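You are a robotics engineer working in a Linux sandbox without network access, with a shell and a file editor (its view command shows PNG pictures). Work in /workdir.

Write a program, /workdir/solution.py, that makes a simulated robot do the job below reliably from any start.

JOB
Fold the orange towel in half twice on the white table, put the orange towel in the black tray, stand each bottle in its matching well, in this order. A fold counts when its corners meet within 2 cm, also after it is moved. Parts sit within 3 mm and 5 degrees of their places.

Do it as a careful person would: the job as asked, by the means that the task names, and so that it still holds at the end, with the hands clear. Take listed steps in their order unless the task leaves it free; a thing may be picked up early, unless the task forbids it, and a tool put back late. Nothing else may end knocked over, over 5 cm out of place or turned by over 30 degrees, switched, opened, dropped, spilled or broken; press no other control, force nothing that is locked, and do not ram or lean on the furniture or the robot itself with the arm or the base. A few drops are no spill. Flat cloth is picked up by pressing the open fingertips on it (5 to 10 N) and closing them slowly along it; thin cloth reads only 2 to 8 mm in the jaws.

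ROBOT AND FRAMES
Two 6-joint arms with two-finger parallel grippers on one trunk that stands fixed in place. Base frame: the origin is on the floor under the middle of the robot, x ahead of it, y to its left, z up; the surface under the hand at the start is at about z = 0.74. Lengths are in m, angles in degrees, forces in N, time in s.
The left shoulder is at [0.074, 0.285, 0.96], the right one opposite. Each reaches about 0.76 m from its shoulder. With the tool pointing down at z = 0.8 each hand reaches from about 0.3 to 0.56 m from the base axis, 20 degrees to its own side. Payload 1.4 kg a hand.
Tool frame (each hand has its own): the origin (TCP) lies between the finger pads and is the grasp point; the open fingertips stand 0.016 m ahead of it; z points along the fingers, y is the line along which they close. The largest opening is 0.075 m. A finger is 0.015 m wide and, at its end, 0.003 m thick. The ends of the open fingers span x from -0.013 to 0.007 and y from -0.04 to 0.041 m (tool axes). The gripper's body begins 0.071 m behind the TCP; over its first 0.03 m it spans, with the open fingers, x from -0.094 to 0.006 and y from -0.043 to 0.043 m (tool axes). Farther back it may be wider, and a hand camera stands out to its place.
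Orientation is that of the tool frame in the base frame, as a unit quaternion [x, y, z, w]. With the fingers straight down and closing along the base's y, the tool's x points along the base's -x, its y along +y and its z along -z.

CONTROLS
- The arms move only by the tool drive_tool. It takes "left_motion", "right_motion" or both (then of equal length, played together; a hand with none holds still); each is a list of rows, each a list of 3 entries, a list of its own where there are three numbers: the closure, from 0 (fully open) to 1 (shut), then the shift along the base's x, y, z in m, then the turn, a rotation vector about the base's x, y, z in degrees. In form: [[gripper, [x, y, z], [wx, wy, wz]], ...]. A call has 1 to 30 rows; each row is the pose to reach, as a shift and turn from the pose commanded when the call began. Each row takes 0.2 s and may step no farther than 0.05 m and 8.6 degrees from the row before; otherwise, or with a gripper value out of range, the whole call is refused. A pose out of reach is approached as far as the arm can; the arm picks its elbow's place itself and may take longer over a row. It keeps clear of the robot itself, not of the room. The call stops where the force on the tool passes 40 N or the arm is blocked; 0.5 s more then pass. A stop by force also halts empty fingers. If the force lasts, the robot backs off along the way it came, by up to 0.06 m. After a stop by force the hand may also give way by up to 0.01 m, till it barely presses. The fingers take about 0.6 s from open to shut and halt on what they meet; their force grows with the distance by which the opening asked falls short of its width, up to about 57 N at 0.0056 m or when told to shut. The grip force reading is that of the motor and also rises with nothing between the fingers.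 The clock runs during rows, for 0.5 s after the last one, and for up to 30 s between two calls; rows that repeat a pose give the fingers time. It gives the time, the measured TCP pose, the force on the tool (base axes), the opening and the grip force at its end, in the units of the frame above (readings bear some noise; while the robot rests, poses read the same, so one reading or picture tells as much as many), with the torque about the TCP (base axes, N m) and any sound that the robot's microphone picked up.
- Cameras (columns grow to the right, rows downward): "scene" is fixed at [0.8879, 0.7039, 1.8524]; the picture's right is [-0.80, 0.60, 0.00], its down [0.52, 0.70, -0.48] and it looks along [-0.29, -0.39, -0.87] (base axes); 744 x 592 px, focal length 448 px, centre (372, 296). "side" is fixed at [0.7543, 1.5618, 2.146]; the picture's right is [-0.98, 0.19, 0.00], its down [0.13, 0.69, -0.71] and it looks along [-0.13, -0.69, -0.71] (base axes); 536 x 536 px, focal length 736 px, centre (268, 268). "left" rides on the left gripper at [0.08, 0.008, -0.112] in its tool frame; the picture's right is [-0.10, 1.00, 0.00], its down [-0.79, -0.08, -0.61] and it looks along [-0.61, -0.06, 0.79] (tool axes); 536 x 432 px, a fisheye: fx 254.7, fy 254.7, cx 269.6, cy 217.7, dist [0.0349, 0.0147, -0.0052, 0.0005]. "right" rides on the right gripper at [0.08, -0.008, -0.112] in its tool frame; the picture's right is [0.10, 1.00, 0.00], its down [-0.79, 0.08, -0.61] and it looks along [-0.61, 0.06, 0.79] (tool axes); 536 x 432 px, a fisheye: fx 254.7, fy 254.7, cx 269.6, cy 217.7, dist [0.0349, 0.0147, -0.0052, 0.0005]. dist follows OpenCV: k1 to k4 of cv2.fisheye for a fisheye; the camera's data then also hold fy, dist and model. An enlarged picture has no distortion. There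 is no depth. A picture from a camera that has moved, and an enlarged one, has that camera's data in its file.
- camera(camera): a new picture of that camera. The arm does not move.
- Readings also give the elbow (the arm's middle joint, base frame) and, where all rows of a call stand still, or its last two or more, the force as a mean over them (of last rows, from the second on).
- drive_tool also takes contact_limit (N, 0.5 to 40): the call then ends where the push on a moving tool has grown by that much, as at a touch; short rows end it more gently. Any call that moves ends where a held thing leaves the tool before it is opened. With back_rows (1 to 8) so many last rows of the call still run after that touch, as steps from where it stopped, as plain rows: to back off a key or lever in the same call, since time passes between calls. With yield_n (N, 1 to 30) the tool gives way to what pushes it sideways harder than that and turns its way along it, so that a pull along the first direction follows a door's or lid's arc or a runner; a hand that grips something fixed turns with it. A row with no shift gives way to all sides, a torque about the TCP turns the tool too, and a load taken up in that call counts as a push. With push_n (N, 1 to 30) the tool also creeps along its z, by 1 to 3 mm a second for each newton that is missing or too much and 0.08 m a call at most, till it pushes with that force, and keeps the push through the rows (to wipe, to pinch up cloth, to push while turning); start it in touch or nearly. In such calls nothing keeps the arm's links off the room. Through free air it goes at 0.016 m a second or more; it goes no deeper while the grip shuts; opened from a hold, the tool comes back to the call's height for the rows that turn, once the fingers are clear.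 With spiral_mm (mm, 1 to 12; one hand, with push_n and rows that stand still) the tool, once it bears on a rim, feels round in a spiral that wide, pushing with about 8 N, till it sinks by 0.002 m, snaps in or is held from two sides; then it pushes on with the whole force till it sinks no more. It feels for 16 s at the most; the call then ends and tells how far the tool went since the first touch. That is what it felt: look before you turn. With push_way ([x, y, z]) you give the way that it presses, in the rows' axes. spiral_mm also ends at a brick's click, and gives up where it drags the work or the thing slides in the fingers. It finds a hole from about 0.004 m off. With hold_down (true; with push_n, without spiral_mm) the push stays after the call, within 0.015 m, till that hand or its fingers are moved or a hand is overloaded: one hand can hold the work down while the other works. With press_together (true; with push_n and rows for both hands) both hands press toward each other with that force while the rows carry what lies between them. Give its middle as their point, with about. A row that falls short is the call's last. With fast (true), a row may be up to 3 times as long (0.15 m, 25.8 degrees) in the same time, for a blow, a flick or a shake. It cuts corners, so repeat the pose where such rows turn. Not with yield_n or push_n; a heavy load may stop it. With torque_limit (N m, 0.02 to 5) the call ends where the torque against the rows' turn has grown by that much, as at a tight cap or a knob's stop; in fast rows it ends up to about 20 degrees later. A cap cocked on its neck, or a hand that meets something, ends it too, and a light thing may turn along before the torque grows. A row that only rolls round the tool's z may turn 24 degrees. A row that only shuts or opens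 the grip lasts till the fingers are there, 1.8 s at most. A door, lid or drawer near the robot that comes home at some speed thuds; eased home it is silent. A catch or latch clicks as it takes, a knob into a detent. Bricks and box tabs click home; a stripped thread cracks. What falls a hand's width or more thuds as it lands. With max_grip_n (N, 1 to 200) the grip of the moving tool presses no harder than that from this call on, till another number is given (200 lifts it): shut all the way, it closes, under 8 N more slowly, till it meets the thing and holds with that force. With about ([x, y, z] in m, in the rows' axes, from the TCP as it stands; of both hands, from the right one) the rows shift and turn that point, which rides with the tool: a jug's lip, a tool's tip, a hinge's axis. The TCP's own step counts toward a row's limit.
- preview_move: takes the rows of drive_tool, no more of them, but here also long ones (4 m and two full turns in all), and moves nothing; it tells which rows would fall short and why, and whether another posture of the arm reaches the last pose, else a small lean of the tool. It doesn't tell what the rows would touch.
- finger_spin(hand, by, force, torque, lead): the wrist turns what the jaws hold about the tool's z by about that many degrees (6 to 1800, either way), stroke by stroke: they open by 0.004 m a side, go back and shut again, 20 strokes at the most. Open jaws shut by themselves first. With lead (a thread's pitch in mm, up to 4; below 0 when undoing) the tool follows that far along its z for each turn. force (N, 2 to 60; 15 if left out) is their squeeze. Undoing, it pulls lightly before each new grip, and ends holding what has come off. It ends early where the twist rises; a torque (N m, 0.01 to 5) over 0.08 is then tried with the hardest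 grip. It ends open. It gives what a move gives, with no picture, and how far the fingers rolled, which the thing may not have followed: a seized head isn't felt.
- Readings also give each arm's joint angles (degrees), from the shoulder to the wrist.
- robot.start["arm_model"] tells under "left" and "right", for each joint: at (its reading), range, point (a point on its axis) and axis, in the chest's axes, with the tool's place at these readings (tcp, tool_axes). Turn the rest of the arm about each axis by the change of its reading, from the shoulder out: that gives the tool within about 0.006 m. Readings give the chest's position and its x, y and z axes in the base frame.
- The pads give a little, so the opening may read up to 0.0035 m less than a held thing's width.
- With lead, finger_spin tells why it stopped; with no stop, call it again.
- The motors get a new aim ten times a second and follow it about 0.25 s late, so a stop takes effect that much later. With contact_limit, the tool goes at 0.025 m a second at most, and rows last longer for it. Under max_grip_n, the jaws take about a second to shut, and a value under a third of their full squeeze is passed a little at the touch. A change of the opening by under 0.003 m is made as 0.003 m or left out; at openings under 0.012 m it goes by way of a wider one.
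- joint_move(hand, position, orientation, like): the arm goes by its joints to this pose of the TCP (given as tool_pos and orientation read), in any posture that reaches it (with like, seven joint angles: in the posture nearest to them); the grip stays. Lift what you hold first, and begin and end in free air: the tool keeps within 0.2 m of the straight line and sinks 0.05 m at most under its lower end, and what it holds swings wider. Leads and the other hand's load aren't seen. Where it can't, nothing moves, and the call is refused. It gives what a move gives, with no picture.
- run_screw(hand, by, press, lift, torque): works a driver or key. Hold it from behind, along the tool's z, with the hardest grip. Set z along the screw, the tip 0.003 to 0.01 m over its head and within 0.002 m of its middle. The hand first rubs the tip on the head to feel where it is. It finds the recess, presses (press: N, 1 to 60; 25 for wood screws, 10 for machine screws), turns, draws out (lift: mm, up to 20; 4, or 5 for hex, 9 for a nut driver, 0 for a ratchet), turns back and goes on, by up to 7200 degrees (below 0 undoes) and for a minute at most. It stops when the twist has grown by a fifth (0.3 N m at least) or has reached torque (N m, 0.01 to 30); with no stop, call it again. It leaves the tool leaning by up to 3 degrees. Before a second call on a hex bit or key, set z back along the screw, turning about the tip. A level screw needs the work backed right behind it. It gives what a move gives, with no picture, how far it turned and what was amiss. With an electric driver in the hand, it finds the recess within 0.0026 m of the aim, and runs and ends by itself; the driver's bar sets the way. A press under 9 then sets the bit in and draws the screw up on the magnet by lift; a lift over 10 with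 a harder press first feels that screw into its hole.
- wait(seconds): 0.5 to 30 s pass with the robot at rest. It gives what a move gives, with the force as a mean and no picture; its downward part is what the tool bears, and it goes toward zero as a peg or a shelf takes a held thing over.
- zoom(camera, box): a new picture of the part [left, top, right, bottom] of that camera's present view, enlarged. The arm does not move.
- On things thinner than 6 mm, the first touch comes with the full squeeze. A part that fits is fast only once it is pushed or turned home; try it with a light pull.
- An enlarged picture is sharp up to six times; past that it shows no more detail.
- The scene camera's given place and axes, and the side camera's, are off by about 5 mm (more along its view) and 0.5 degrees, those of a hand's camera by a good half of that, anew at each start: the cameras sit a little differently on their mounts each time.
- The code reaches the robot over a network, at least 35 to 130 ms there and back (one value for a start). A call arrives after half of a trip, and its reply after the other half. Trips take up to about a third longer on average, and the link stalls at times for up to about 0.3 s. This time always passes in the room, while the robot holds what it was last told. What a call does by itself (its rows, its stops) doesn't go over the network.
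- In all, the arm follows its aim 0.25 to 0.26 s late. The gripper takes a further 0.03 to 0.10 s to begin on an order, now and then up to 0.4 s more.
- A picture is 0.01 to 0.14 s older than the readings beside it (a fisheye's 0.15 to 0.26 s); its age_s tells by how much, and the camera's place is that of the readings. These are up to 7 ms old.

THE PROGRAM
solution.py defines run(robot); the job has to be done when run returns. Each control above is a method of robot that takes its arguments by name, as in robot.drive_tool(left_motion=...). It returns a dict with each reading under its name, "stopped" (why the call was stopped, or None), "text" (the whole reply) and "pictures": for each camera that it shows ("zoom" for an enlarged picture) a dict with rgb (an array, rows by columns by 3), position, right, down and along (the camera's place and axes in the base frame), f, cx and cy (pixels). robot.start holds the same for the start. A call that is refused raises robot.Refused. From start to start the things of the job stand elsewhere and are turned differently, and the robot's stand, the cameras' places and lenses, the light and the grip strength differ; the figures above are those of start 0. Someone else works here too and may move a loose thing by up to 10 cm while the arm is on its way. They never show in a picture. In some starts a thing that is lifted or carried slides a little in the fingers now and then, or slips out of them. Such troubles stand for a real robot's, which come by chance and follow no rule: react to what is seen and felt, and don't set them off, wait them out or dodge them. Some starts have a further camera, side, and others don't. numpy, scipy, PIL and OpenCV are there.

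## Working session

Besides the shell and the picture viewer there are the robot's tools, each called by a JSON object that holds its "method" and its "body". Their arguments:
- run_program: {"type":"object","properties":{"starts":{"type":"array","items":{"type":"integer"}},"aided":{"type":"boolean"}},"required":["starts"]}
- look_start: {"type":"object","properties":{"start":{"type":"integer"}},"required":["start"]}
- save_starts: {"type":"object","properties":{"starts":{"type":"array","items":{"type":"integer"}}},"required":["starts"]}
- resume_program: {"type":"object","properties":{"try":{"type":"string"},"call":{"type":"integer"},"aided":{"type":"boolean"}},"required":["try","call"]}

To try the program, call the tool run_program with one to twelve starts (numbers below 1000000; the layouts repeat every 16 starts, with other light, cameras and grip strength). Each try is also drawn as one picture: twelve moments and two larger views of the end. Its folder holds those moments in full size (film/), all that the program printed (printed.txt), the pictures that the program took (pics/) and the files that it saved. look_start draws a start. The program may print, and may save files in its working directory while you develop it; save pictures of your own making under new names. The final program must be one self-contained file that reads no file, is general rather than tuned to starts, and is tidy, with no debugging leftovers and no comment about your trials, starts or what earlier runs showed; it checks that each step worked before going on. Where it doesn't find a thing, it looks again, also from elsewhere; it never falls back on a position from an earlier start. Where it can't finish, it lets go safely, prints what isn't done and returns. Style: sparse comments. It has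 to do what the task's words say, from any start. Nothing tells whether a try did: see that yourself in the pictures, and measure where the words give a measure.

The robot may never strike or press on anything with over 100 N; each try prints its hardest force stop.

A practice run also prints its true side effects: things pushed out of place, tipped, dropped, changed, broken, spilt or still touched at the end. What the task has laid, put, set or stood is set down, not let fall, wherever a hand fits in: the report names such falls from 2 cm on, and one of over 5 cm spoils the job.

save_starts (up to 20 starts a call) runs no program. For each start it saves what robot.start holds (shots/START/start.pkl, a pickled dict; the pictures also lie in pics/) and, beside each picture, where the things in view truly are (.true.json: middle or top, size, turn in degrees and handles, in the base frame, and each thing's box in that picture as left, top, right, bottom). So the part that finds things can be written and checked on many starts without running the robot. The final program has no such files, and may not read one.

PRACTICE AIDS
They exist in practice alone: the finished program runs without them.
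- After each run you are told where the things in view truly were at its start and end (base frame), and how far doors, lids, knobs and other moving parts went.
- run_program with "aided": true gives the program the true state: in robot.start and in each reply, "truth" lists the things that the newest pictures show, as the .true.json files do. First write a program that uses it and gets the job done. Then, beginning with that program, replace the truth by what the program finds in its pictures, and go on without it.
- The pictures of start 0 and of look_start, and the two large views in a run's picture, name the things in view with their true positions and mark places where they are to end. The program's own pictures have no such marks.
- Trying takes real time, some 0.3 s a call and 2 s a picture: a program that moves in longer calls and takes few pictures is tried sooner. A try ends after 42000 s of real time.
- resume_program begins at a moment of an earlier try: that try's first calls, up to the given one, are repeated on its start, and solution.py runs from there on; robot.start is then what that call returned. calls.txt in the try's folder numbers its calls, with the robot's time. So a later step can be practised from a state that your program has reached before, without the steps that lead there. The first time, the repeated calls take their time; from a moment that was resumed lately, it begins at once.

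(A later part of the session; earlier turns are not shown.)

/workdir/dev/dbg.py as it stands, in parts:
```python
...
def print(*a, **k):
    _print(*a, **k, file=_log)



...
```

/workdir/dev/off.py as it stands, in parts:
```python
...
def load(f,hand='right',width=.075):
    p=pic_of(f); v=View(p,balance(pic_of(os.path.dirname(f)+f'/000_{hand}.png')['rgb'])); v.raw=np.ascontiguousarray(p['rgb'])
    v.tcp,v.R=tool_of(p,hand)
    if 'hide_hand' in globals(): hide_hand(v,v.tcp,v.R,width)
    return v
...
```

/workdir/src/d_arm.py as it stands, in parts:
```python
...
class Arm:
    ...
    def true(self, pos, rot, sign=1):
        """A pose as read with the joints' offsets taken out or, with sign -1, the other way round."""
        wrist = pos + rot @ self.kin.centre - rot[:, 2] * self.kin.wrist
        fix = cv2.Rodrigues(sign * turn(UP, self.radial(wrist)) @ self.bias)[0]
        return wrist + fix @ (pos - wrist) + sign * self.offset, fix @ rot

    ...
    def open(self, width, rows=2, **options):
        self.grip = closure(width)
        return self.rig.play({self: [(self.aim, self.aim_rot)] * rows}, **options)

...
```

```bash
cd /workdir && cat src/e_cloth.py
```

```text
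Corner = namedtuple('Corner', 'tip out clean opening')


class Shape:
    """The outline of the towel as it lies, running anticlockwise, and its corners."""
    STEP = 0.002

    def __init__(self, rim, hidden, area):
        self.rim, self.hidden, self.area = rim, hidden, area
        self.middle = (rim.min(0) + rim.max(0)) / 2
        self.corners = self._corners()

    @classmethod
    def find(cls, view, middle, half=0.42, z=TABLE + 0.005):
        cell = half / 220
        grid = at(lattice(middle[:2] - half, middle[:2] + half, cell), z)
        seen = (view.sample(view.clear, grid) > 0.5).astype(np.uint8)
        seen[[0, -1]], seen[:, [0, -1]] = 0, 0
        cloth = cv2.GaussianBlur(view.sample(view.tint('orange'), grid), (0, 0), 1.0) * seen > 0.5
        rims = cv2.findContours(cloth.astype(np.uint8), cv2.RETR_EXTERNAL, cv2.CHAIN_APPROX_NONE)[0]
        rim = max(rims, key=cv2.contourArea, default=None)
        if rim is None or cv2.contourArea(rim) < 400:
            return None
        cols, rows = rim[::-1, 0].T
        points, hidden = grid[rows, cols, :2], cv2.erode(seen, np.ones((5, 5), np.uint8))[rows, cols] == 0
        points = (np.roll(points, 1, 0) + points + np.roll(points, -1, 0)) / 3
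        run = np.concatenate([[0], np.cumsum(np.linalg.norm(np.diff(points, axis=0), axis=1))])
        even = np.stack([np.interp(np.arange(0, run[-1], cls.STEP), run, c) for c in (*points.T, hidden)], -1)
        return cls(even[:, :2], even[:, 2] > 0, cv2.contourArea(rim) * cell ** 2)

    def _corners(self):
        n = len(self.rim)
        back, ahead = (unit(np.roll(self.rim, k, 0) - self.rim) for k in (10, -10))
        bend = np.degrees(np.arctan2(back[:, 1] * ahead[:, 0] - back[:, 0] * ahead[:, 1], (back * ahead).sum(1))) % 360
        corners = []
        for i in np.flatnonzero((bend < 150) & (bend <= np.min([np.roll(bend, k) for k in range(-10, 11)], 0))):
            if self.hidden[np.arange(i - 6, i + 7) % n].any():
                continue
            arms, rough = [], 0.0
            for side in (-1, 1):
                index = (i + side * np.arange(3, 26)) % n
                points = self.rim[index[~self.hidden[index]]]
                arms.append(unit(points[len(points) // 2:].mean(0) - points[:len(points) // 2].mean(0)))
                rough = max(rough, np.abs((points - points.mean(0)) @ [-arms[-1][1], arms[-1][0]]).max())
            opening = (heading(arms[0]) - heading(arms[1])) % 360
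            clean = ramp(abs(opening - 88), 32, 10) * ramp(rough, 0.005, 0.0018)
            corners.append(Corner(self.rim[i], -way(heading(arms[1]) + opening / 2), float(clean), opening))
        return [corner for corner in corners if corner.opening < 160]

    def extreme(self, out):
        """The part of the outline that lies farthest in one direction, as a corner."""
        reach = np.where(self.hidden, -9, self.rim @ out)
        return Corner(self.rim[reach > reach.max() - 0.003].mean(0), out, 0.0, 180.0)

    def corner(self, toward):
        """What serves best as the corner that points about this way."""
        out = way(toward)
        return max(self.corners + [self.extreme(out)],
                   key=lambda c: c.clean + 0.4 * ramp(c.opening, 150, 100) + 0.8 * c.out @ out + 10 * c.tip @ out)

    def oblong(self):
        """The corners of the least rectangle round it, near right, near left, far left, far right, and how full that is."""
        middle, size, spin = cv2.minAreaRect(self.rim.astype(np.float32))
        box = cv2.boxPoints((middle, size, spin)).astype(float)
        return np.array([box[(box @ way(out)).argmax()] for out in (225, 135, 45, 315)]), self.area / (size[0] * size[1])

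    def strays(self, a, b):
        """How far the outline departs from the straight line, on its way from one point to another."""
        i, j = (np.linalg.norm(self.rim - p, axis=1).argmin() for p in (a, b))
        index = np.arange(i, i + (j - i) % len(self.rim) + 1) % len(self.rim)
        return np.abs((self.rim[index] - a) @ way(heading(b - a) + 90))[~self.hidden[index]].max(initial=0)


def tip_near(view, guess, out, z, radius=0.035):
    """The outermost bit of towel around a point, or None where the towel does not end there."""
    grid = lattice(guess - radius, guess + radius, 0.001)
    away = np.linalg.norm(grid - guess, axis=-1)
    cloth = (view.sample(view.tint('orange'), at(grid, z)) > 0.5) & (away < radius)
    cloth = cv2.morphologyEx(cloth.astype(np.uint8), cv2.MORPH_OPEN, np.ones((3, 3), np.uint8)) > 0
    if cloth.sum() < 30:
        return None
    reach = grid[cloth] @ out
    tip = grid[cloth][reach > reach.max() - 0.0012].mean(0)
    return tip if dist(tip, guess) < radius - 0.004 else None


def grip_rot(arm, point, yaw, slack=(0,), bank=np.eye(3)):
    """A turn of the hand that reaches the table here and closes about across yaw, or None."""
    best = (-1e9, None)
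    for off, tilt in itertools.product(slack, range(-20, 43, 4)):
        rot = bank @ tool_rot(yaw + off, tilt)
        margin = min(arm.margin(at(point, z) - rot @ TIPS, rot) for z in (TABLE - 0.012, TABLE + 0.05))
        score = min(margin, 25) - 0.1 * abs(tilt) - 0.1 * abs(wrap(off, 180)) - 0.01 * abs(wrap(yaw + off - arm.radial(point)))
        best = max(best, (score, rot, margin), key=lambda b: b[0])
    return best[1] if best[2] > 14 else None


def scoop_rot(arm, point, inward, yaw, bank=25):
    """As grip_rot, banked so that the outer finger stands on the table and the inner one over the towel."""
    return grip_rot(arm, point, yaw, (0, -10, 10), leaning(heading(inward), bank))


def pinch(arm, corner, offset, rot, width, within=0.004, depth=0.004):
    """Presses the open fingertips down at an offset from a corner of the towel and shuts them along the table.

    The corner is measured anew close by, unless it is too ragged for that (within is None).
    """
    if rot is None:
        raise Setback('the towel is out of reach')
    drop = abs(rot[2, 1]) * width / 2
    pose = lambda xy, z: (at(xy, z + drop) - rot @ TIPS, rot)
    arm.travel(*arm.eased(at(corner.tip + offset, TABLE + 0.1), rot), width)
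    arm.follow([pose(corner.tip + offset, TABLE + 0.05)], 0.03)
    view = arm.look()
    tip = tip_near(view, corner.tip, corner.out, TABLE + depth, 0.045) if within else corner.tip
    if tip is None or view.sample(view.tint('orange'), at(tip - corner.out * np.array([[0.02], [0.04], [0.06]]), TABLE)).max() < 0.5:
        raise Setback('the towel is not where it was')
    LOG('hover', arm.hand, 1000 * (tip - corner.tip))
    aim, deep = tip + offset + (arm.aim - arm.pos)[:2], TABLE - 0.014
    for attempt in range(4):
        arm.follow([pose(aim, deep + 0.04)], 0.02)
        arm.follow([pose(aim, deep)], 0.008, pressing=True)
        view = arm.look() if within else None
        arm.floor = arm.lowest
        seen = tip_near(view, tip, corner.out, arm.floor + depth, 0.03) if within else None
        tip = tip if seen is None else seen
        miss = tip + offset - arm.tips[:2]
        LOG('touch', arm.hand, 'floor', arm.floor, 'miss', 1000 * miss, seen is None, rig_force(arm))
        if attempt == 3 or np.linalg.norm(miss) < (within or 1) and arm.floor - deep > 0.005:
            break
        aim, deep = aim + miss, min(arm.floor - 0.011, TABLE - 0.006)
        arm.shift(UP * (arm.floor + 0.025 - deep))
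    arm.grip = 1.0
    for _ in range(3):
        if arm.rig.play({arm: [(pose(aim, deep - 0.8 * drop)[0], rot)] * 2}, pressing=True, max_grip_n=40):
            break
    arm.follow([pose(aim, arm.floor + 0.025 - drop)], 0.02)
    LOG('held', arm.hand, arm.width)
    if arm.width < 0.001:
        raise Setback('the fingers did not catch the towel')
    return tip


def let_go(arm, width=0.04, back=np.zeros(2)):
    arm.open(width, max_grip_n=200)
    arm.shift(at(back, 0.015))
    arm.travel(*arm.eased(at(arm.tips, TABLE + 0.12), arm.aim_rot))
```

```bash
cd /workdir && cat src/f_towel.py src/h_run.py dev/dbg2.py dev/mk.sh
```

```text
class TowelJob:
    """Spreads the towel beside the tray, folds it twice and lays it in the tray."""

    def __init__(self, rig, tray):
        self.rig, self.tray = rig, tray
        self.brink = tray.middle[0] - TRAY_HALF[0] - 0.01
        self.low = np.array([max(self.brink + 0.04, 0.29), tray.middle[1] + TRAY_HALF[1] + 0.055])
        self.middle = self.low + SIDE / 2

    def survey(self, half=0.2):
        """Looks at the towel from above; again if it was seen only in part or at a slant, or not at all."""
        shape, points = None, self.middle + box_rim(np.array([half, half]), 3)
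        for shift in ([0, 0], [0.15, 0], [0, 0.2], [0, -0.25], [0.2, 0.2]):
            view, first = self.rig.left.overlook(at(points, TABLE)), shape is None
            shape = Shape.find(view, points.mean(0)) or shape
            if shape is None:
                points = self.low + SIDE / 2 + shift + box_rim(np.array([0.2, 0.2]), 3)
            elif first and (shape.hidden.mean() > 0.15 or shape.hidden[shape.rim[:, 0] < shape.middle[0]].any()
                            or shape.area < 0.065 and dist(view.pos[:2], shape.middle) > 0.16):
                points = (shape.rim + unit(shape.rim - shape.middle) * (0.06 * shape.hidden[:, None] + 0.01))[::15]
            else:
                break
        if shape is None:
            raise Setback('the towel is not to be seen')
        self.middle = shape.middle
        LOG('shape', shape)
        return shape

    def near_edge(self, shape):
        """Two neighbouring corners, right and left, that the hands can take."""
        for right, left in itertools.permutations([c for c in shape.corners if c.clean > 0.3], 2):
            across = heading(left.tip - right.tip)
            if (abs(dist(left.tip, right.tip) - SIDE) < 0.03 and abs(wrap(across - 90)) < 25 and shape.strays(left.tip, right.tip) < 0.025
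                    and abs(wrap(heading(right.out) - across - 135)) < 22 and abs(wrap(heading(left.out) - across - 45)) < 22
                    and min(right.tip[0], left.tip[0]) > max(self.brink + 0.005, 0.25) and right.tip[1] > self.low[1] - 0.04
                    and all(scoop_rot(arm, c.tip, way(across - 90), across) is not None
                            for arm, c in ((self.rig.right, right), (self.rig.left, left)))):
                return right, left
        return None

    def tip_rot(self, corner):
        return grip_rot(self.rig.left, corner.tip, heading(corner.out), [a + b for a in (0, 180) for b in range(-45, 46, 15)])

    def next_pull(self, shape, last):
        """The corner to drag next and where to; dragging unfurls whatever trails behind."""
        corners = {name: shape.corner(out) for name, out in (('NR', 225), ('NL', 135), ('FL', 45), ('FR', 315))}
        corners['L'] = shape.extreme(way(90))
        square = {'NR': [0, 0], 'NL': [0, SIDE], 'FL': [SIDE, SIDE], 'FR': [SIDE, 0]}
        wide = {'NR': [0, 0], 'NL': [0.02, 0.51], 'FL': [0.36, 0.5], 'FR': [SIDE + 0.03, -0.02], 'L': [0.28, 0.52]}
        if last is None and shape.area < 0.5 * SIDE ** 2:
            wishes = [('L', wide, 0.1)]
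        elif corners['NR'].clean < 0.3:
            wishes = [('FL', wide, 0.09), ('NR', wide, 0.05)]
        elif corners['NL'].clean < 0.3:
            wishes = [('NR', wide, 0.14), ('FR', wide, 0.11), ('NL', wide, 0.06)]
        else:
            wishes = [(name, square, least) for least in (0.1, 0.05, 0.025) for name in square]
        base = self.rig.left.kin.base
        for name, goals, least in wishes + [(name, wide, 0.04) for name in ('FL', 'FR', 'NR', 'NL', 'L')]:
            corner, goal = corners[name], self.low + goals[name]
            goal = base + unit(goal - base) * min(dist(goal, base), 0.68)
            if (name != last and dist(goal, corner.tip) > least and unit(goal - corner.tip) @ corner.out > -0.2
                    and corner.tip[0] > max(self.brink, 0.22) and self.tip_rot(corner) is not None):
                LOG('pull', (0.0, name, corner, goal))
                return name, corner, goal
        return 'C', Corner(shape.middle, way(0), 0.0, 180.0), self.low + SIDE / 2

    def drag(self, corner, goal, misses):
        arm, rot = self.rig.left, self.tip_rot(corner)
        inset, within = (0.015, 0.007) if corner.clean > 0.6 and not misses else (0.03 + 0.01 * min(misses, 3), None)
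        tip = pinch(arm, corner, -corner.out * inset, rot, 0.06 if within else 0.07, within)
        yaw = heading(-rot[:, 0])
        spin = np.clip(wrap(heading(goal - self.low - SIDE / 2) - heading(corner.out)), -45, 45)
        spin = wrap(np.clip(wrap(yaw + spin - arm.radial(goal)), -90, 90) + arm.radial(goal) - yaw)
        start, end = arm.tips[:2], goal - way(heading(corner.out) + spin) * inset
        path = [arm.eased(at(start + (end - start) * t, arm.floor + 0.03), turn(UP, spin * t) @ rot) for t in (0.25, 0.5, 0.75, 1)]
        arm.follow(path + [arm.eased(at(end, arm.floor + 0.012), path[-1][1])], 0.03)
        let_go(arm)

    def spread(self):
        last, misses = None, 0
        for _ in range(16):
            shape = self.survey(0.21 if last else 0.15)
            edge = self.near_edge(shape)
            if edge:
                return edge
            name, corner, goal = self.next_pull(shape, last)
            try:
                self.drag(corner, goal, misses)
                last, misses = name, 0
            except Setback as setback:
                LOG('setback', setback)
                let_go(self.rig.left)
                last, misses = name if misses else last, misses + 1
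        raise Setback('the towel would not lie flat')

    def carry(self, paths, step):
        if not self.rig.together(paths, step) and self.rig.last['stopped'] or any(arm.width < 0.001 for arm in paths):
            raise Setback('the towel left the fingers')

    def fold_across(self, right, left):
        """Hangs the towel from its near edge, lays half of it down and brings the held edge onto the other."""
        corners = {self.rig.right: right, self.rig.left: left}
        sign = {self.rig.right: 1, self.rig.left: -1}
        across = heading(left.tip - right.tip)
        shift = {}
        for arm, corner in corners.items():
            offset = sign[arm] * 0.03 * way(across) + 0.012 * way(across - 90)
            pinch(arm, corner, offset, scoop_rot(arm, corner.tip + offset, way(across - 90), across), 0.06)
            shift[arm] = arm.tips[:2] - corner.tip - offset
        half = dist(left.tip, right.tip) / 2 - 0.034
        start, goal = (left.tip + right.tip) / 2, self.low + [0, SIDE / 2]

        def hold(arm, middle, z, yaw, bank):
            point = at(middle - sign[arm] * half * way(yaw) + shift[arm], z)
            return arm.eased(point, leaning(yaw - 90, bank) @ tool_rot(yaw))

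        legs = [(start + [0.04, 0], 0.9, across, 20), ((start + goal) / 2, 1.0, (across + 90) / 2, 20), (goal - [0.06, 0], 1.13, 90, 20)]
        self.carry({arm: [hold(arm, *leg) for leg in legs] for arm in corners}, 0.03)
        self.rig.wait()
        LOG('snap', self.rig, at(goal, 0.95), 0.28)
        legs = [(0.0, 1.075), (0.075, 1.01), (0.195, 0.9), (0.115, 0.87)]
        self.carry({arm: [hold(arm, goal + [x, 0], z, 90, 10) for x, z in legs] for arm in corners}, 0.03)
        lower = {}
        for arm in corners:
            guess, out = goal - sign[arm] * SIDE / 2 * way(90) + shift[arm], way(180 + 45 * sign[arm])
            lower[arm] = tip_near(arm.look(), guess, out, arm.floor + 0.004, 0.08)
            LOG('lower', arm.hand, guess, lower[arm])
            if lower[arm] is None:
                raise Setback('the towel did not lie down straight')
        across = heading(sum(sign[arm] * (shift[arm] - lower[arm]) for arm in corners))
        LOG('truth', across)

        def over(arm, short, height, bank):
            point = lower[arm] + sign[arm] * 0.03 * way(across) + (0.01 + short) * way(across - 90)
            return arm.eased(at(point, arm.floor + height), leaning(across - 90, bank) @ tool_rot(across))

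        self.carry({arm: [over(arm, *leg) for leg in ((0.1, 0.12, 15), (0.055, 0.07, 25), (0.025, 0.035, 35))] for arm in corners}, 0.02)
        for arm in corners:
            seen = tip_near(arm.look(), lower[arm], way(across + 90 + 45 * sign[arm]), arm.floor + 0.004)
            LOG('lower', arm.hand, None if seen is None else 1000 * (seen - lower[arm]))
            lower[arm] = (lower[arm] if seen is None else seen) + (arm.aim - arm.pos)[:2]
        self.carry({arm: [over(arm, 0.0, 0.014, 38)] for arm in corners}, 0.02)
        LOG('snap', self.rig, at(goal + [0.08, 0], 0.77), 0.22)
        for arm in corners:
            arm.grip = closure(0.025)
        self.rig.play({arm: [(arm.aim, arm.aim_rot)] * 2 for arm in corners}, max_grip_n=200)
        self.rig.together({arm: [over(arm, -0.025, 0.025, 38), over(arm, -0.03, 0.13, 20)] for arm in corners}, 0.02)
        self.rig.right.park()
        self.middle = goal + [SIDE / 4, 0]

    def measure(self, length, half):
        """The towel's corners if it lies as a rectangle of this length across and half a side deep."""
        shape = self.survey(half)
        box, full = shape.oblong()
        size = dist(box[0], box[1]), dist(box[0], box[3])
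        LOG('oblong', size, full, heading(box[1] - box[0]))
        LOG('snap', self.rig, at(shape.middle, 0.75), length * 0.65)
        if abs(size[0] - length) > 0.04 or abs(size[1] - SIDE / 2) > 0.035 or full < 0.8:
            raise Setback('the fold came out crooked')
        across = unit(box[1] - box[0])
        inward = way(heading(across) - 90)
        return shape.extreme(unit(-inward - across)), shape.extreme(unit(across - inward)), across, inward

    def fold_along(self):
        """Takes the left end of the strip and turns it over onto the right end."""
        arm = self.rig.left
        right, left, across, inward = self.measure(SIDE, 0.16)
        yaw, offset = heading(inward), 0.085 * inward - 0.012 * across
        pinch(arm, left, offset, scoop_rot(arm, left.tip + offset, -across, yaw), 0.06, depth=0.007)
        start, end = arm.tips[:2], right.tip + 0.085 * inward

        def pose(share, height, lean):
            return arm.eased(at(start + (end - start) * share, arm.floor + height), leaning(yaw + 90, lean) @ tool_rot(yaw))

        arc = [(0.12, 0.08, -15), (0.32, 0.12, 0), (0.53, 0.12, 15), (0.73, 0.1, 30), (0.9, 0.065, 45)]
        self.carry({arm: [pose(*leg) for leg in arc]}, 0.03)
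        seen = tip_near(arm.look(), right.tip, right.out, arm.floor + 0.007)
        LOG('lower', None if seen is None else 1000 * (seen - right.tip))
        end = (right.tip if seen is None else seen) + 0.085 * inward + (arm.aim - arm.pos)[:2]
        self.carry({arm: [pose(1.0, 0.03, 45)]}, 0.02)
        LOG('snap', self.rig, at(end + across * 0.07, 0.77), 0.14)
        arm.open(0.03, max_grip_n=200)
        arm.follow([pose(1.1, 0.06, 45), pose(1.0, 0.16, 15)], 0.02)
        self.middle = end + across * SIDE / 4

    def stow(self):
        """Lifts the folded towel by its open end and lays it in the tray, moving towards that end."""
        arm = self.rig.right
        corner, _, across, inward = self.measure(SIDE / 2, 0.11)
        self.rig.left.park()
        offset = 0.08 * inward + 0.02 * across
        rot = scoop_rot(arm, corner.tip + offset, across, heading(inward), 22)
        pinch(arm, corner, offset, rot, 0.072, depth=0.012)
        start, bay, into = arm.tips[:2], self.tray.place(-0.01, BAY + 0.005)[:2], self.tray.rot[:2, 1]

        def pose(origin, toward, ahead, height, bank):
            turned = leaning(heading(toward), bank - 22) @ turn(UP, heading(toward) - heading(across)) @ rot
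            return arm.eased(at(origin + ahead * toward, arm.floor + height), turned)

        self.carry({arm: [pose(start, across, *leg) for leg in ((0.03, 0.12, 22), (0.08, 0.2, 15), (0.07, 0.25, 15))]}, 0.03)
        LOG('snap', self.rig, at(start, 0.88), 0.2)
        self.carry({arm: [pose(bay, into, 0.085, 0.25, 10)]}, 0.03)
        legs = [(0.085, 0.2, 10), (0.05, 0.16, 15), (-0.01, 0.11, 18), (-0.055, 0.05, 18), (-0.065, 0.021, 18)]
        self.carry({arm: [pose(bay, into, *leg) for leg in legs]}, 0.02)
        LOG('snap', self.rig, at(bay, 0.77), 0.18)
        arm.open(0.035, max_grip_n=200)
        arm.follow([pose(bay, into, -0.078, 0.04, 15), pose(bay, into, -0.07, 0.14, 10)], 0.02)
        arm.overlook(at(bay + box_rim(np.array([0.11, 0.11]), 2), TABLE))
        LOG('snap', self.rig, at(bay, 0.76), 0.16)


def find_tray(arm, known=None, gain=0.0):
    """Looks for the tray where it was last seen, else all over the table, and trues the arm by it."""
    middle = known.middle[:2] if known else np.array([0.4, -0.1])
    for shift in ([0, 0], [0, 0.06], [0.08, 0], [-0.08, 0], [0, -0.1], [0.1, 0.1], [-0.08, 0.1]):
        view = arm.overlook(at(middle + shift + box_rim(TRAY_HALF + (0 if known else 0.03), 3), TABLE + RIM / 2))
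        tray = Tray.find(view, known and known.colours)
        if tray:
            arm.correct(gain * tray.lean)
            LOG('tray', arm.hand, tray.middle, heading(tray.rot[:, 0]), np.degrees(tray.lean), np.degrees(arm.bias))
            return tray
    raise Setback('the tray is not to be seen')


def true_arms(rig):
    """Levels both arms by the tray and makes them agree on where it stands."""
    rig.left.park()
    tray = find_tray(rig.right, find_tray(rig.right, None, 1.0), 0.6)
    rig.right.park()
    gap = at(find_tray(rig.left, find_tray(rig.left, tray, 1.0), 0.6).middle - tray.middle, 0) / 2
    rig.left.correct(offset=-gap)
    rig.right.correct(offset=gap)
    tray.middle = tray.middle + gap
    LOG('keep', rig, tray)
    return tray


def run(robot):
    rig = Rig(robot)
    job = TowelJob(rig, true_arms(rig))
    edge = job.spread()
    LOG('stage', 'fold1')
    job.fold_across(*edge)
    LOG('stage', 'fold2')
    job.fold_along()
    LOG('stage', 'stow')
    job.stow()


import os, pickle, traceback
np.set_printoptions(precision=4, suppress=True, linewidth=200)
_log = open('log.txt', 'a', buffering=1)
_state = {'t': 0, 'calls': 0, 'pic': 0, 'marks': []}


def rig_force(arm):
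    return arm.rig.last[arm.hand + '_contact_force']


def _fmt(a):
    if isinstance(a, (float, np.floating)):
        return f'{a:.4f}'
    if isinstance(a, np.ndarray) and a.size and np.abs(a).max() > 1.5:
        return str(a.round(1))
    if isinstance(a, (list, tuple)):
        return '(' + ' '.join(_fmt(b) for b in a) + ')'
    return str(a)


def LOG(tag, *a):
    if tag == 'call':
        arm, astray = a
        known = ('time', 'left_', 'right_', 'chest', 'left joints', 'right joints', 'stops so far')
        ex = ' | '.join(l for l in arm.rig.last['text'].split('\n') if not l.startswith(known))
        if not (ex or astray):
            return
        a = (arm.hand, 'astray' if astray else '', 1000 * (arm.pos - arm.aim), round(angle(arm.rot, arm.aim_rot), 1), ex[:160])
    if tag in ('shape', 'pull'):
        _state['marks'].append((_state['pic'], tag, (a[0].rim, a[0].hidden, [tuple(c) for c in a[0].corners]) if tag == 'shape' else (a[0][1], tuple(a[0][2]), a[0][3])))
        pickle.dump(_state['marks'], open('marks.pkl', 'wb'))
        a = (a[0].area / SIDE ** 2, a[0].hidden.mean(), _state.get('towel')) if tag == 'shape' else (a[0][0], a[0][1], a[0][2].tip, a[0][2].clean, a[0][3])
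    if tag == 'keep':
        rig, tray = a
        pickle.dump(({x.hand: (x.bias, x.offset, x.mount) for x in (rig.left, rig.right)}, vars(tray)), open(f'/workdir/dev/starts/{start_no()}_cal.pkl', 'wb'))
        return
    if tag == 'snap':
        if not _state.get('aided'):
            return
        rig, P, half = a
        if 'scene' not in _state:
            _state['scene'] = View(rig.robot.start['pictures']['scene'], 255.0)
        v = _state['scene']
        c, h = v.project(P), half * v.f / ((P - v.pos) @ v.rot[:, 2])
        H, W = v.rgb.shape[:2]
        rig.robot.zoom(camera='scene', box=[int(max(0, c[0] - h * W / H)), int(max(0, c[1] - h)), int(min(W, c[0] + h * W / H)), int(min(H, c[1] + h))])
        C = _state.get('corners')
        a = () if C is None else ('gaps03/12/all', [round(1000 * x) for x in (dist(C[0], C[3]), dist(C[1], C[2]), max(dist(p, q) for p in C for q in C))], (1000 * C).round().astype(int).tolist())
    if tag == 'truth':
        a = (*a, _state.get('towel'))
    print(f"[{_state['calls']} p{_state['pic']}]", tag, *map(_fmt, a), file=_log)


class Proxy:
    def __init__(self, robot):
        self._r, self.Refused = robot, robot.Refused
        self.start = robot.start
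        _state['aided'] = 'truth' in self.start
        if 'arm_model' not in self.start:
            self.start.update(robot.wait(seconds=0.5))
            _state['aided'] = True
            self.start.update(pickle.load(open(f'/workdir/dev/starts/{start_no()}.pkl', 'rb')))
        else:
            os.makedirs('/workdir/dev/starts', exist_ok=True)
            pickle.dump({k: self.start[k] for k in ('arm_model', 'pictures')}, open(f'/workdir/dev/starts/{start_no()}.pkl', 'wb'))

    def __getattr__(self, name):
        def call(**k):
            r = getattr(self._r, name)(**k)
            _state['calls'] += 1
            _state['t'] = r.get('time', _state['t'])
            if name in ('camera', 'zoom'):
                _state['pic'] += 1
                _state['all'] = r.get('truth', [])
                for t in r.get('truth', []):
                    if t['name'] == 'orange towel' and 'own_corners' in t:
                        _state['corners'] = np.array(t['own_corners'])
                        _state['towel'] = (1000 * _state['corners'][:, :2]).round().astype(int).tolist(), t['lies_open']
            return r
        return call


def start_no():
    return int(os.getcwd().split('start')[-1].split('_')[0])


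def resumed(robot):
    rig = Rig(robot)
    arms, tray = pickle.load(open(f'/workdir/dev/starts/{start_no()}_cal.pkl', 'rb'))
    for arm in (rig.left, rig.right):
        arm.bias, arm.offset, arm.mount = arms[arm.hand]
        arm.aim, arm.aim_rot = arm.pos, arm.rot
    t = Tray(tray['middle'], 0)
    vars(t).update(tray)
    return rig, t


_run = run


def run(robot):
    try:
        globals().get('stage', _run)(Proxy(robot))
        LOG('end', _state['t'])
    except Exception:
        LOG('crash', traceback.format_exc())
#!/bin/bash
# mk.sh [stage] : dev build (with dev/s_STAGE.py as entry) ; mk.sh final : the program without logging
cd /workdir
if [ "$1" = final ]; then
  cat src/[a-h]_*.py | grep -v '^ *LOG(' > solution.py
else
  cat src/[a-h]_*.py dev/dbg2.py > solution.py
  [ -n "$1" ] && cat dev/s_$1.py >> solution.py
fi
python3 -m py_compile solution.py && rm -rf __pycache__ && wc -l solution.py
```

```bash
cd /workdir; cat dev/p.py dev/off.py; cat dev/s_level.py; cat runs/031_start1/log.txt | cut -c1-260
```

```text
# p.py cols width RUN:START n n a-b ... : montage of pictures by ordinal
exec(open('/workdir/dev/off.py').read())
ims=[]
for a in sys.argv[3:]:
    if ':' in a: P,name=pics(a),a; continue
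    r=[int(v) for v in a.split('-')]
    for n in range(r[0],min(r[-1]+1,len(P))):
        im=np.ascontiguousarray(cv2.imread(P[n])[...,::-1]); w=int(sys.argv[2])
        im=cv2.resize(im,(w,im.shape[0]*w//im.shape[1]),interpolation=cv2.INTER_AREA)
        cv2.putText(im,f'{name} p{n}',(3,14),0,.5,(0,255,255),1); ims.append(im)
save(ims,int(sys.argv[1]))
import sys,json,glob,os,pickle,time
exec(''.join(open(f).read() for f in sorted(glob.glob('/workdir/src/[a-h]*.py'))))
np.set_printoptions(precision=4,suppress=True,linewidth=200)
def pic_of(f):
    j=json.load(open(f[:-4]+'.json')); j['rgb']=cv2.imread(f)[...,::-1]; return j
def tool_of(pic,hand):
    s=1 if hand=='right' else -1
    r,a=unit([0.10*s,1.0,0]),unit([-0.61,0.06*s,0.79]); a=unit(a-r*(a@r)); M=np.array([r,np.cross(a,r),a]).T
    R=np.array([pic['right'],pic['down'],pic['along']]).T@M.T
    return np.array(pic['position'])-R@[.08,-.008*s,-.112],R
def load(f,hand='right',width=.075):
    p=pic_of(f); v=View(p,balance(pic_of(os.path.dirname(f)+f'/000_{hand}.png')['rgb'])); v.raw=np.ascontiguousarray(p['rgb'])
    v.tcp,v.R=tool_of(p,hand)
    if 'hide_hand' in globals(): hide_hand(v,v.tcp,v.R,width)
    return v
def draw(v,lines,im=None,col=(0,255,255),k=1):
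    im=cv2.resize(v.raw,None,fx=k,fy=k,interpolation=cv2.INTER_CUBIC) if im is None else im
    for p,s in lines: cv2.polylines(im,[(((v.project(p)+.5)*k-.5)*8).astype(np.int32)],False,col,1,cv2.LINE_AA,3)
    return im
def save(ims,cols,w=None,out='/tmp/m.png'):
    w=w or ims[0].shape[1]; ims=[cv2.resize(i,(w,int(i.shape[0]*w/i.shape[1])),interpolation=cv2.INTER_AREA) for i in ims]
    h=max(i.shape[0] for i in ims); ims=[np.pad(i,((0,h-i.shape[0]),(0,0),(0,0))) for i in ims]
    ims+=[ims[0]*0]*(-len(ims)%cols)
    cv2.imwrite(out,np.vstack([np.hstack(ims[k:k+cols]) for k in range(0,len(ims),cols)])[...,::-1])
def pics(d):
    d=d if '/' in d else glob.glob(f'/workdir/runs/{d.replace(":","_start")}')[0]
    return [None]+sorted([f for f in glob.glob(d+'/pics/*.png') if '/000_' not in f],key=lambda f:int(os.path.basename(f).split('_')[0]))
LOG=lambda *a: None


def stage(robot):
    rig = Rig(robot)
    rig.left.park()
    tray = find_tray(rig.right)
    for arm in (rig.right, rig.left):
        out = arm.radial(tray.middle)
        for spin, back, z, tilt, side in ((0, .12, 1.03, 15, 0), (0, .17, 1.0, 30, 0), (80, 0.0, 1.02, 12, 0), (-80, 0.0, 1.02, 12, 0), (80, 0.15, 1.05, 30, 0), (-80, 0.15, 1.05, 30, 0)):
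            xy = tray.middle[:2] - back * way(out) - (0.07 * way(out + spin) if spin else 0)
            pos, rot = arm.eased(at(xy, z), leaning(out, tilt) @ tool_rot(out + spin))
            arm.travel(pos, rot, MAX_OPEN)
            view = arm.look(); r0 = view.rot.copy()
            t = Tray.find(view, tray.colours)
            e = np.degrees(Rot.from_matrix(view.rot @ r0.T).as_rotvec())
            LOG('level', arm.hand, spin, tilt, t and ((1000 * t.middle).round(), round(heading(t.rot[:, 0]), 1), 'world', e.round(1), 'arm', (e @ turn(UP, arm.radial(pos))).round(1)), np.array(rig.last[arm.hand + '_joint angles']).round())
        arm.park()
[4 p1] tray right [ 0.4207 -0.1168  0.7656] 1.2450 [-1.3987  0.8085  0.    ] [-0.7925  1.4078  0.    ]
[7 p2] tray right [ 0.4178 -0.1254  0.7642] 1.0867 [-0.6441 -0.0971  0.    ] [-1.2  1.5  0. ]
[11 p3] mount left [-4.9  1.3  0. ] 0.9333
[11 p3] tray left [ 0.4199 -0.1351  0.7702] 0.0820 [ 0.323   0.5435 -0.    ] [-0.2089  0.5967  0.    ]
[14 p4] tray left [ 0.4186 -0.1338  0.7706] 0.1128 [-0.0446  0.0298  0.    ] [-0.2398  0.5875  0.    ]
[17 p5] mount left [-5.   1.3  0. ] 0.9667
[20 p6] shape 0.3120 0.0000 (((497 341) (380 297) (609 182) (541 387)) 0.3100)
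[20 p6] pull 0.0000 L [0.4893 0.3925] 0.0000 [0.5882 0.6004]
[24 p7] hover left [0. 0.]
[26 p7] touch left floor 0.7460 miss [-0.6348 -0.1216] True (-2.3000 -1.0000 9.7000)
[28 p7] held left 0.0075
[35 p8] shape 0.6613 0.0000 (((603 567) (359 415) (578 151) (627 483)) 0.6600)
[35 p8] pull 0.0000 NR [0.5858 0.1573] 1.0000 [0.3082 0.0804]
[39 p9] hover left [ -7.2 -13.8]
[43 p10] touch left floor 0.7439 miss [-2.2  3.8] False (-3.0000 1.1000 5.8000)
[45 p10] held left 0.0023
[52 p11] shape 0.7930 0.0000 (((612 515) (341 437) (329 96) (653 194)) 0.8100)
[52 p11] pull 0.0000 FR [0.6549 0.2013] 1.0000 [0.6652 0.0804]
[56 p12] hover left [  3.4 -10.6]
[60 p13] touch left floor 0.7446 miss [-8.4  3.7] False (-4.1000 2.0000 6.8000)
[65 p14] touch left floor 0.7451 miss [-0.2  2.6] False (0.1000 0.5000 3.9000)
[67 p14] held left 0.0032
[74 p15] shape 0.9460 0.0000 (((687 422) (332 440) (322 89) (662 75)) 0.9600)
[74 p15] stage fold1
[78 p16] hover right [-7.2 -3.2]
[82 p17] touch right floor 0.7461 miss [-3.3 -2.2] False (0.3000 1.0000 6.2000)
[84 p17] held right 0.0026
[88 p18] hover left [-3.2  2. ]
[92 p19] touch left floor 0.7408 miss [-4.7 -3.3] False (-7.5000 0.6000 20.2000)
[97 p20] touch left floor 0.7411 miss [0.3225 0.8949] False (-6.0000 -0.7000 18.7000)
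[98 p20] call left  [-1.  -0.6 21. ] 1.3000 stopped in row 2 (left hand): the force on the tool passed its limit at 48 N (the readings are from after the stop); the commanded pose is now the measured one
[99 p20] call left  [-4.2 -1.  16.2] 1.8000 stopped in row 2 (left hand): the force on the tool passed its limit at 50 N (the readings are from after the stop); the commanded pose is now the measured one
[100 p20] call left  [-2.   0.7 12.6] 1.5000 stopped in row 2 (left hand): the force on the tool passed its limit at 56 N (the readings are from after the stop); the commanded pose is now the measured one
[101 p20] held left 0.0026
[104 p21] snap gaps03/12/all (340 338 493) ((232 431 774) (230 420 1126) (246 83 1106) (253 92 759))
[107 p22] lower right [0.301  0.0737] [0.2511 0.0762]
[109 p23] lower left [0.2953 0.4337] [0.2617 0.4434]
[109 p23] truth 87.4581 (((264 437) (412 420) (422 78) (250 82)) 0.6600)
[112 p24] lower right [-3.2  3.8]
[114 p25] lower left [-0.5     0.8333]
[115 p25] call right astray [13.2  5.2  7.7] 1.8000 right hand out of reach, approached as far as the arm can: row 2 (row 2: the arm would meet the robot's body; short by 0.015 m and 1.0 degrees)
[115 p25] call left  [-1.  -7.3 -0.2] 1.3000 right hand out of reach, approached as far as the arm can: row 2 (row 2: the arm would meet the robot's body; short by 0.015 m and 1.0 degrees)
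[116 p26] snap gaps03/12/all (356 357 364) ((256 438 744) (274 433 757) (275 76 771) (247 82 743))
[118 p26] call right astray [  37.    -0.9 -113. ] 16.4000 right hand out of reach, approached as far as the arm can: row 1 (row 1: the arm would meet the robot's body; short by 0.019 m and 1.0 degrees)
[118 p26] call left astray [  13.8   -0.8 -115. ] 10.4000 right hand out of reach, approached as far as the arm can: row 1 (row 1: the arm would meet the robot's body; short by 0.019 m and 1.0 degrees)
[119 p26] stage fold2
[122 p27] shape 0.5611 0.0000 (((258 439) (271 431) (264 79) (238 81)) 0.5400)
[122 p27] oblong (0.3763 0.2016) 0.9425 87.3697
[123 p28] snap gaps03/12/all (359 352 360) ((258 439 744) (271 431 751) (264 79 756) (238 81 743))
[127 p29] hover left [-4.2  4.2]
[131 p30] touch left floor 0.7413 miss [-1.7  2.9] False (-1.1000 -0.6000 7.2000)
[133 p30] held left 0.0038
[136 p31] lower [-5.7  0.3]
[138 p32] snap gaps03/12/all (15 7 27) ((241 84 752) (255 75 755) (260 71 752) (235 74 743))
[140 p32] stage stow
[146 p34] shape 0.2738 0.0000 (((240 85) (254 75) (260 71) (235 74)) 0.2800)
[146 p34] oblong (0.1860 0.1970) 0.9521 86.7567
[147 p35] snap gaps03/12/all (16 7 27) ((240 85 753) (254 75 754) (260 71 752) (235 74 743))
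[152 p36] hover right [-6.7 -6.7]
[156 p37] touch right floor 0.7425 miss [ 0.9 -2. ] False (-1.6000 -2.4000 7.6000)
[158 p37] held right 0.0093
[159 p37] call right astray [ -2.   -5.9 -13. ] 3.1000 
[160 p38] snap gaps03/12/all (59 10 59) ((230 145 966) (247 138 978) (257 137 977) (262 100 944))
[162 p38] call right astray [ 1.7  3.5 14.2] 1.4000 
[163 p39] snap gaps03/12/all (21 9 36) ((339 -234 773) (357 -239 786) (366 -238 785) (346 -245 756))
[169 p41] snap gaps03/12/all (13 10 33) ((337 -235 755) (354 -253 759) (363 -255 755) (339 -245 747))
[169 p41] end 230.5000
```

```bash
cd /workdir && python3 dev/p.py 4 450 031:1 21 26 28 32 35 38 39 41
```

```text
(no output)
```

View /tmp/m.png

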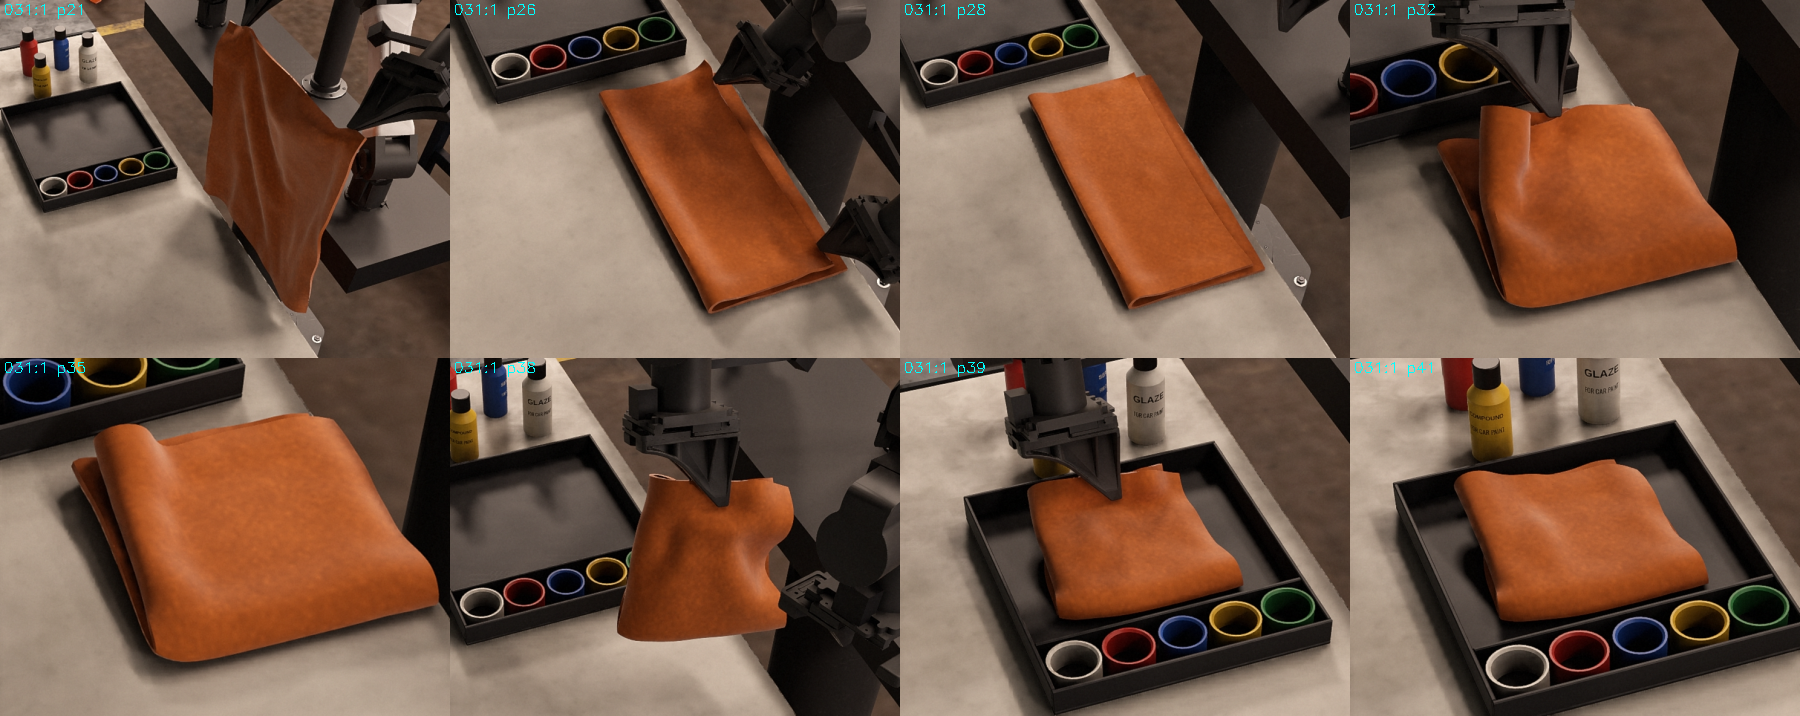

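```bash
cd /workdir && python3 dev/p.py 4 450 031:3 23 28 30 34 37 43 44 46 && grep -A60 'stage fold1' runs/031_start3/log.txt | cut -c1-220; python3 - <<'E'
import json
j=json.load(open('/workdir/shots/1/pics/000_scene.true.json'))
print(json.dumps(j)[:3000])
E
```

```text
[84 p16] stage fold1
[88 p17] hover right [ -2.7 -13.7]
[92 p18] touch right floor 0.7478 miss [-6.  -9.5] False (-1.3000 -1.0000 7.5000)
[97 p19] touch right floor 0.7479 miss [-1.   1.5] False (-2.0000 -2.9000 5.0000)
[99 p19] held right 0.0025
[103 p20] hover left [-2.5 -5.2]
[107 p21] touch left floor 0.7432 miss [-2.4 -6.3] False (-4.6000 0.5000 13.1000)
[112 p22] touch left floor 0.7436 miss [-0.6  1.7] False (-3.1000 0.5000 8.8000)
[114 p22] held left 0.0025
[117 p23] snap gaps03/12/all (335 355 494) ((235 92 1118) (242 82 773) (236 437 773) (251 427 1126))
[120 p24] lower right [0.3032 0.0673] [0.2615 0.0696]
[122 p25] lower left [0.3039 0.4387] [0.2646 0.4387]
[122 p25] truth 89.6020 (((420 81) (262 76) (279 432) (440 417)) 0.6400)
[125 p26] lower right [-1.7  7.3]
[127 p27] lower left [-0.7  2.7]
[129 p28] snap gaps03/12/all (347 356 356) ((269 82 766) (256 76 744) (273 432 743) (289 428 759))
[131 p28] call right astray [  21.7    0.4 -115.4] 17.6000 right hand out of reach, approached as far as the arm can: row 1 (row 1: the arm would meet the robot's body; short by 0.009 m and 0.0 degrees)
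[131 p28] call left astray [  16.9    0.6 -112.3] 8.7000 right hand out of reach, approached as far as the arm can: row 1 (row 1: the arm would meet the robot's body; short by 0.009 m and 0.0 degrees)
[132 p28] stage fold2
[135 p29] shape 0.5377 0.0000 (((268 82) (256 76) (275 433) (285 427)) 0.5100)
[135 p29] oblong (0.3704 0.1966) 0.9410 90.0000
[136 p30] snap gaps03/12/all (345 358 358) ((268 82 750) (256 76 744) (275 433 743) (285 427 752))
[140 p31] hover left [-1.7 -3.3]
[144 p32] touch left floor 0.7438 miss [1.463  0.7884] False (-1.8000 -0.2000 8.3000)
[146 p32] held left 0.0039
[149 p33] lower [-6.7 -8.7]
[151 p34] snap gaps03/12/all (9 31 31) ((266 78 749) (256 72 743) (254 96 763) (273 75 754))
[153 p34] stage stow
[159 p36] shape 0.2687 0.0000 (((266 79) (256 72) (255 96) (273 75)) 0.2700)
[159 p36] oblong (0.1881 0.1912) 0.9521 89.2355
[160 p37] snap gaps03/12/all (9 31 31) ((266 79 749) (256 72 743) (255 96 763) (273 75 754))
[165 p38] mount right [ 1.9 -2.3  0. ] 0.8667
[165 p38] hover right [ -0.7 -17.7]
[169 p39] mount right [ 2.2 -2.9  0. ] 0.9000
[169 p39] touch right floor 0.7440 miss [-1.4 -5.4] False (-1.6000 -2.0000 5.0000)
[174 p40] touch right floor 0.7447 miss [-2.5 -5.2] False (-0.5000 0.4000 2.8000)
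[179 p41] touch right floor 0.7473 miss [-1.5 -3.8] False (-0.4000 0.6000 3.6000)
[184 p42] touch right floor 0.7484 miss [-1.  -2.3] False (-0.8000 -0.4000 3.4000)
[186 p42] held right 0.0088
[187 p42] call right astray [ -1.9  -3.8 -14.9] 2.9000 
[188 p43] snap gaps03/12/all (14 30 30) ((264 120 962) (257 107 959) (250 136 956) (268 126 974))
[190 p43] call right astray [ 3.2  2.4 17.3] 1.8000 
[191 p44] snap gaps03/12/all (15 24 28) ((357 -236 782) (347 -245 779) (343 -222 783) (365 -229 793))
[197 p46] snap gaps03/12/all (12 28 29) ((348 -247 753) (331 -250 749) (339 -230 767) (358 -248 759))
[197 p46] end 252.7000
{"time_s": 0.0, "things": [{"name": "orange towel", "centre": [0.506, 0.284, 0.761], "corners": [[0.542, 0.16, 0.743], [0.619, 0.328, 0.784], [0.479, 0.391, 0.743], [0.38, 0.297, 0.743]], "top_z": 0.806, "own_corners": [[0.497, 0.341, 0.743], [0.38, 0.297, 0.743], [0.609, 0.182, 0.745], [0.541, 0.387, 0.744]], "lies_open": 0.31, "box": [333, 274, 429, 346]}, {"name": "white table", "top": [0.6, 0.065, 0.74], "size": [1.19, 0.71], "yaw": -90.0}, {"name": "black tray", "top": [0.42, -0.158, 0.744], "size": [0.232, 0.268], "yaw": -90.0}, {"name": "glaze bottle", "centre": [0.331, -0.355, 0.795], "size": [0.042, 0.042, 0.11], "yaw": 174.0, "tilt": 0, "foot_top_z": [0.74, 0.85], "box": [356, 128, 369, 162]}, {"name": "polish bottle", "centre": [0.449, -0.423, 0.795], "size": [0.04, 0.04, 0.11], "yaw": 26.0, "tilt": 0, "foot_top_z": [0.74, 0.85], "box": [317, 125, 329, 158]}, {"name": "sealant bottle", "centre": [0.375, -0.418, 0.79], "size": [0.036, 0.036, 0.1], "yaw": -113.0, "tilt": 0, "foot_top_z": [0.74, 0.84], "box": [339, 124, 350, 154]}, {"name": "compound bottle", "centre": [0.449, -0.331, 0.79], "size": [0.04, 0.04, 0.1], "yaw": 153.0, "tilt": 0, "foot_top_z":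 [0.74, 0.84], "box": [325, 142, 338, 173]}, {"name": "wax bottle", "centre": [0.698, -0.322, 0.785], "size": [0.042, 0.042, 0.09], "yaw": 121.0, "tilt": 0, "foot_top_z": [0.74, 0.83], "box": [251, 162, 267, 191]}, {"name": "black tray", "centre": [0.42, -0.125, 0.755], "size": [0.31, 0.28, 0.03], "yaw": -90.0, "tilt": 0, "foot_top_z": [0.74, 0.77], "box": [304, 161, 423, 249]}]}
```

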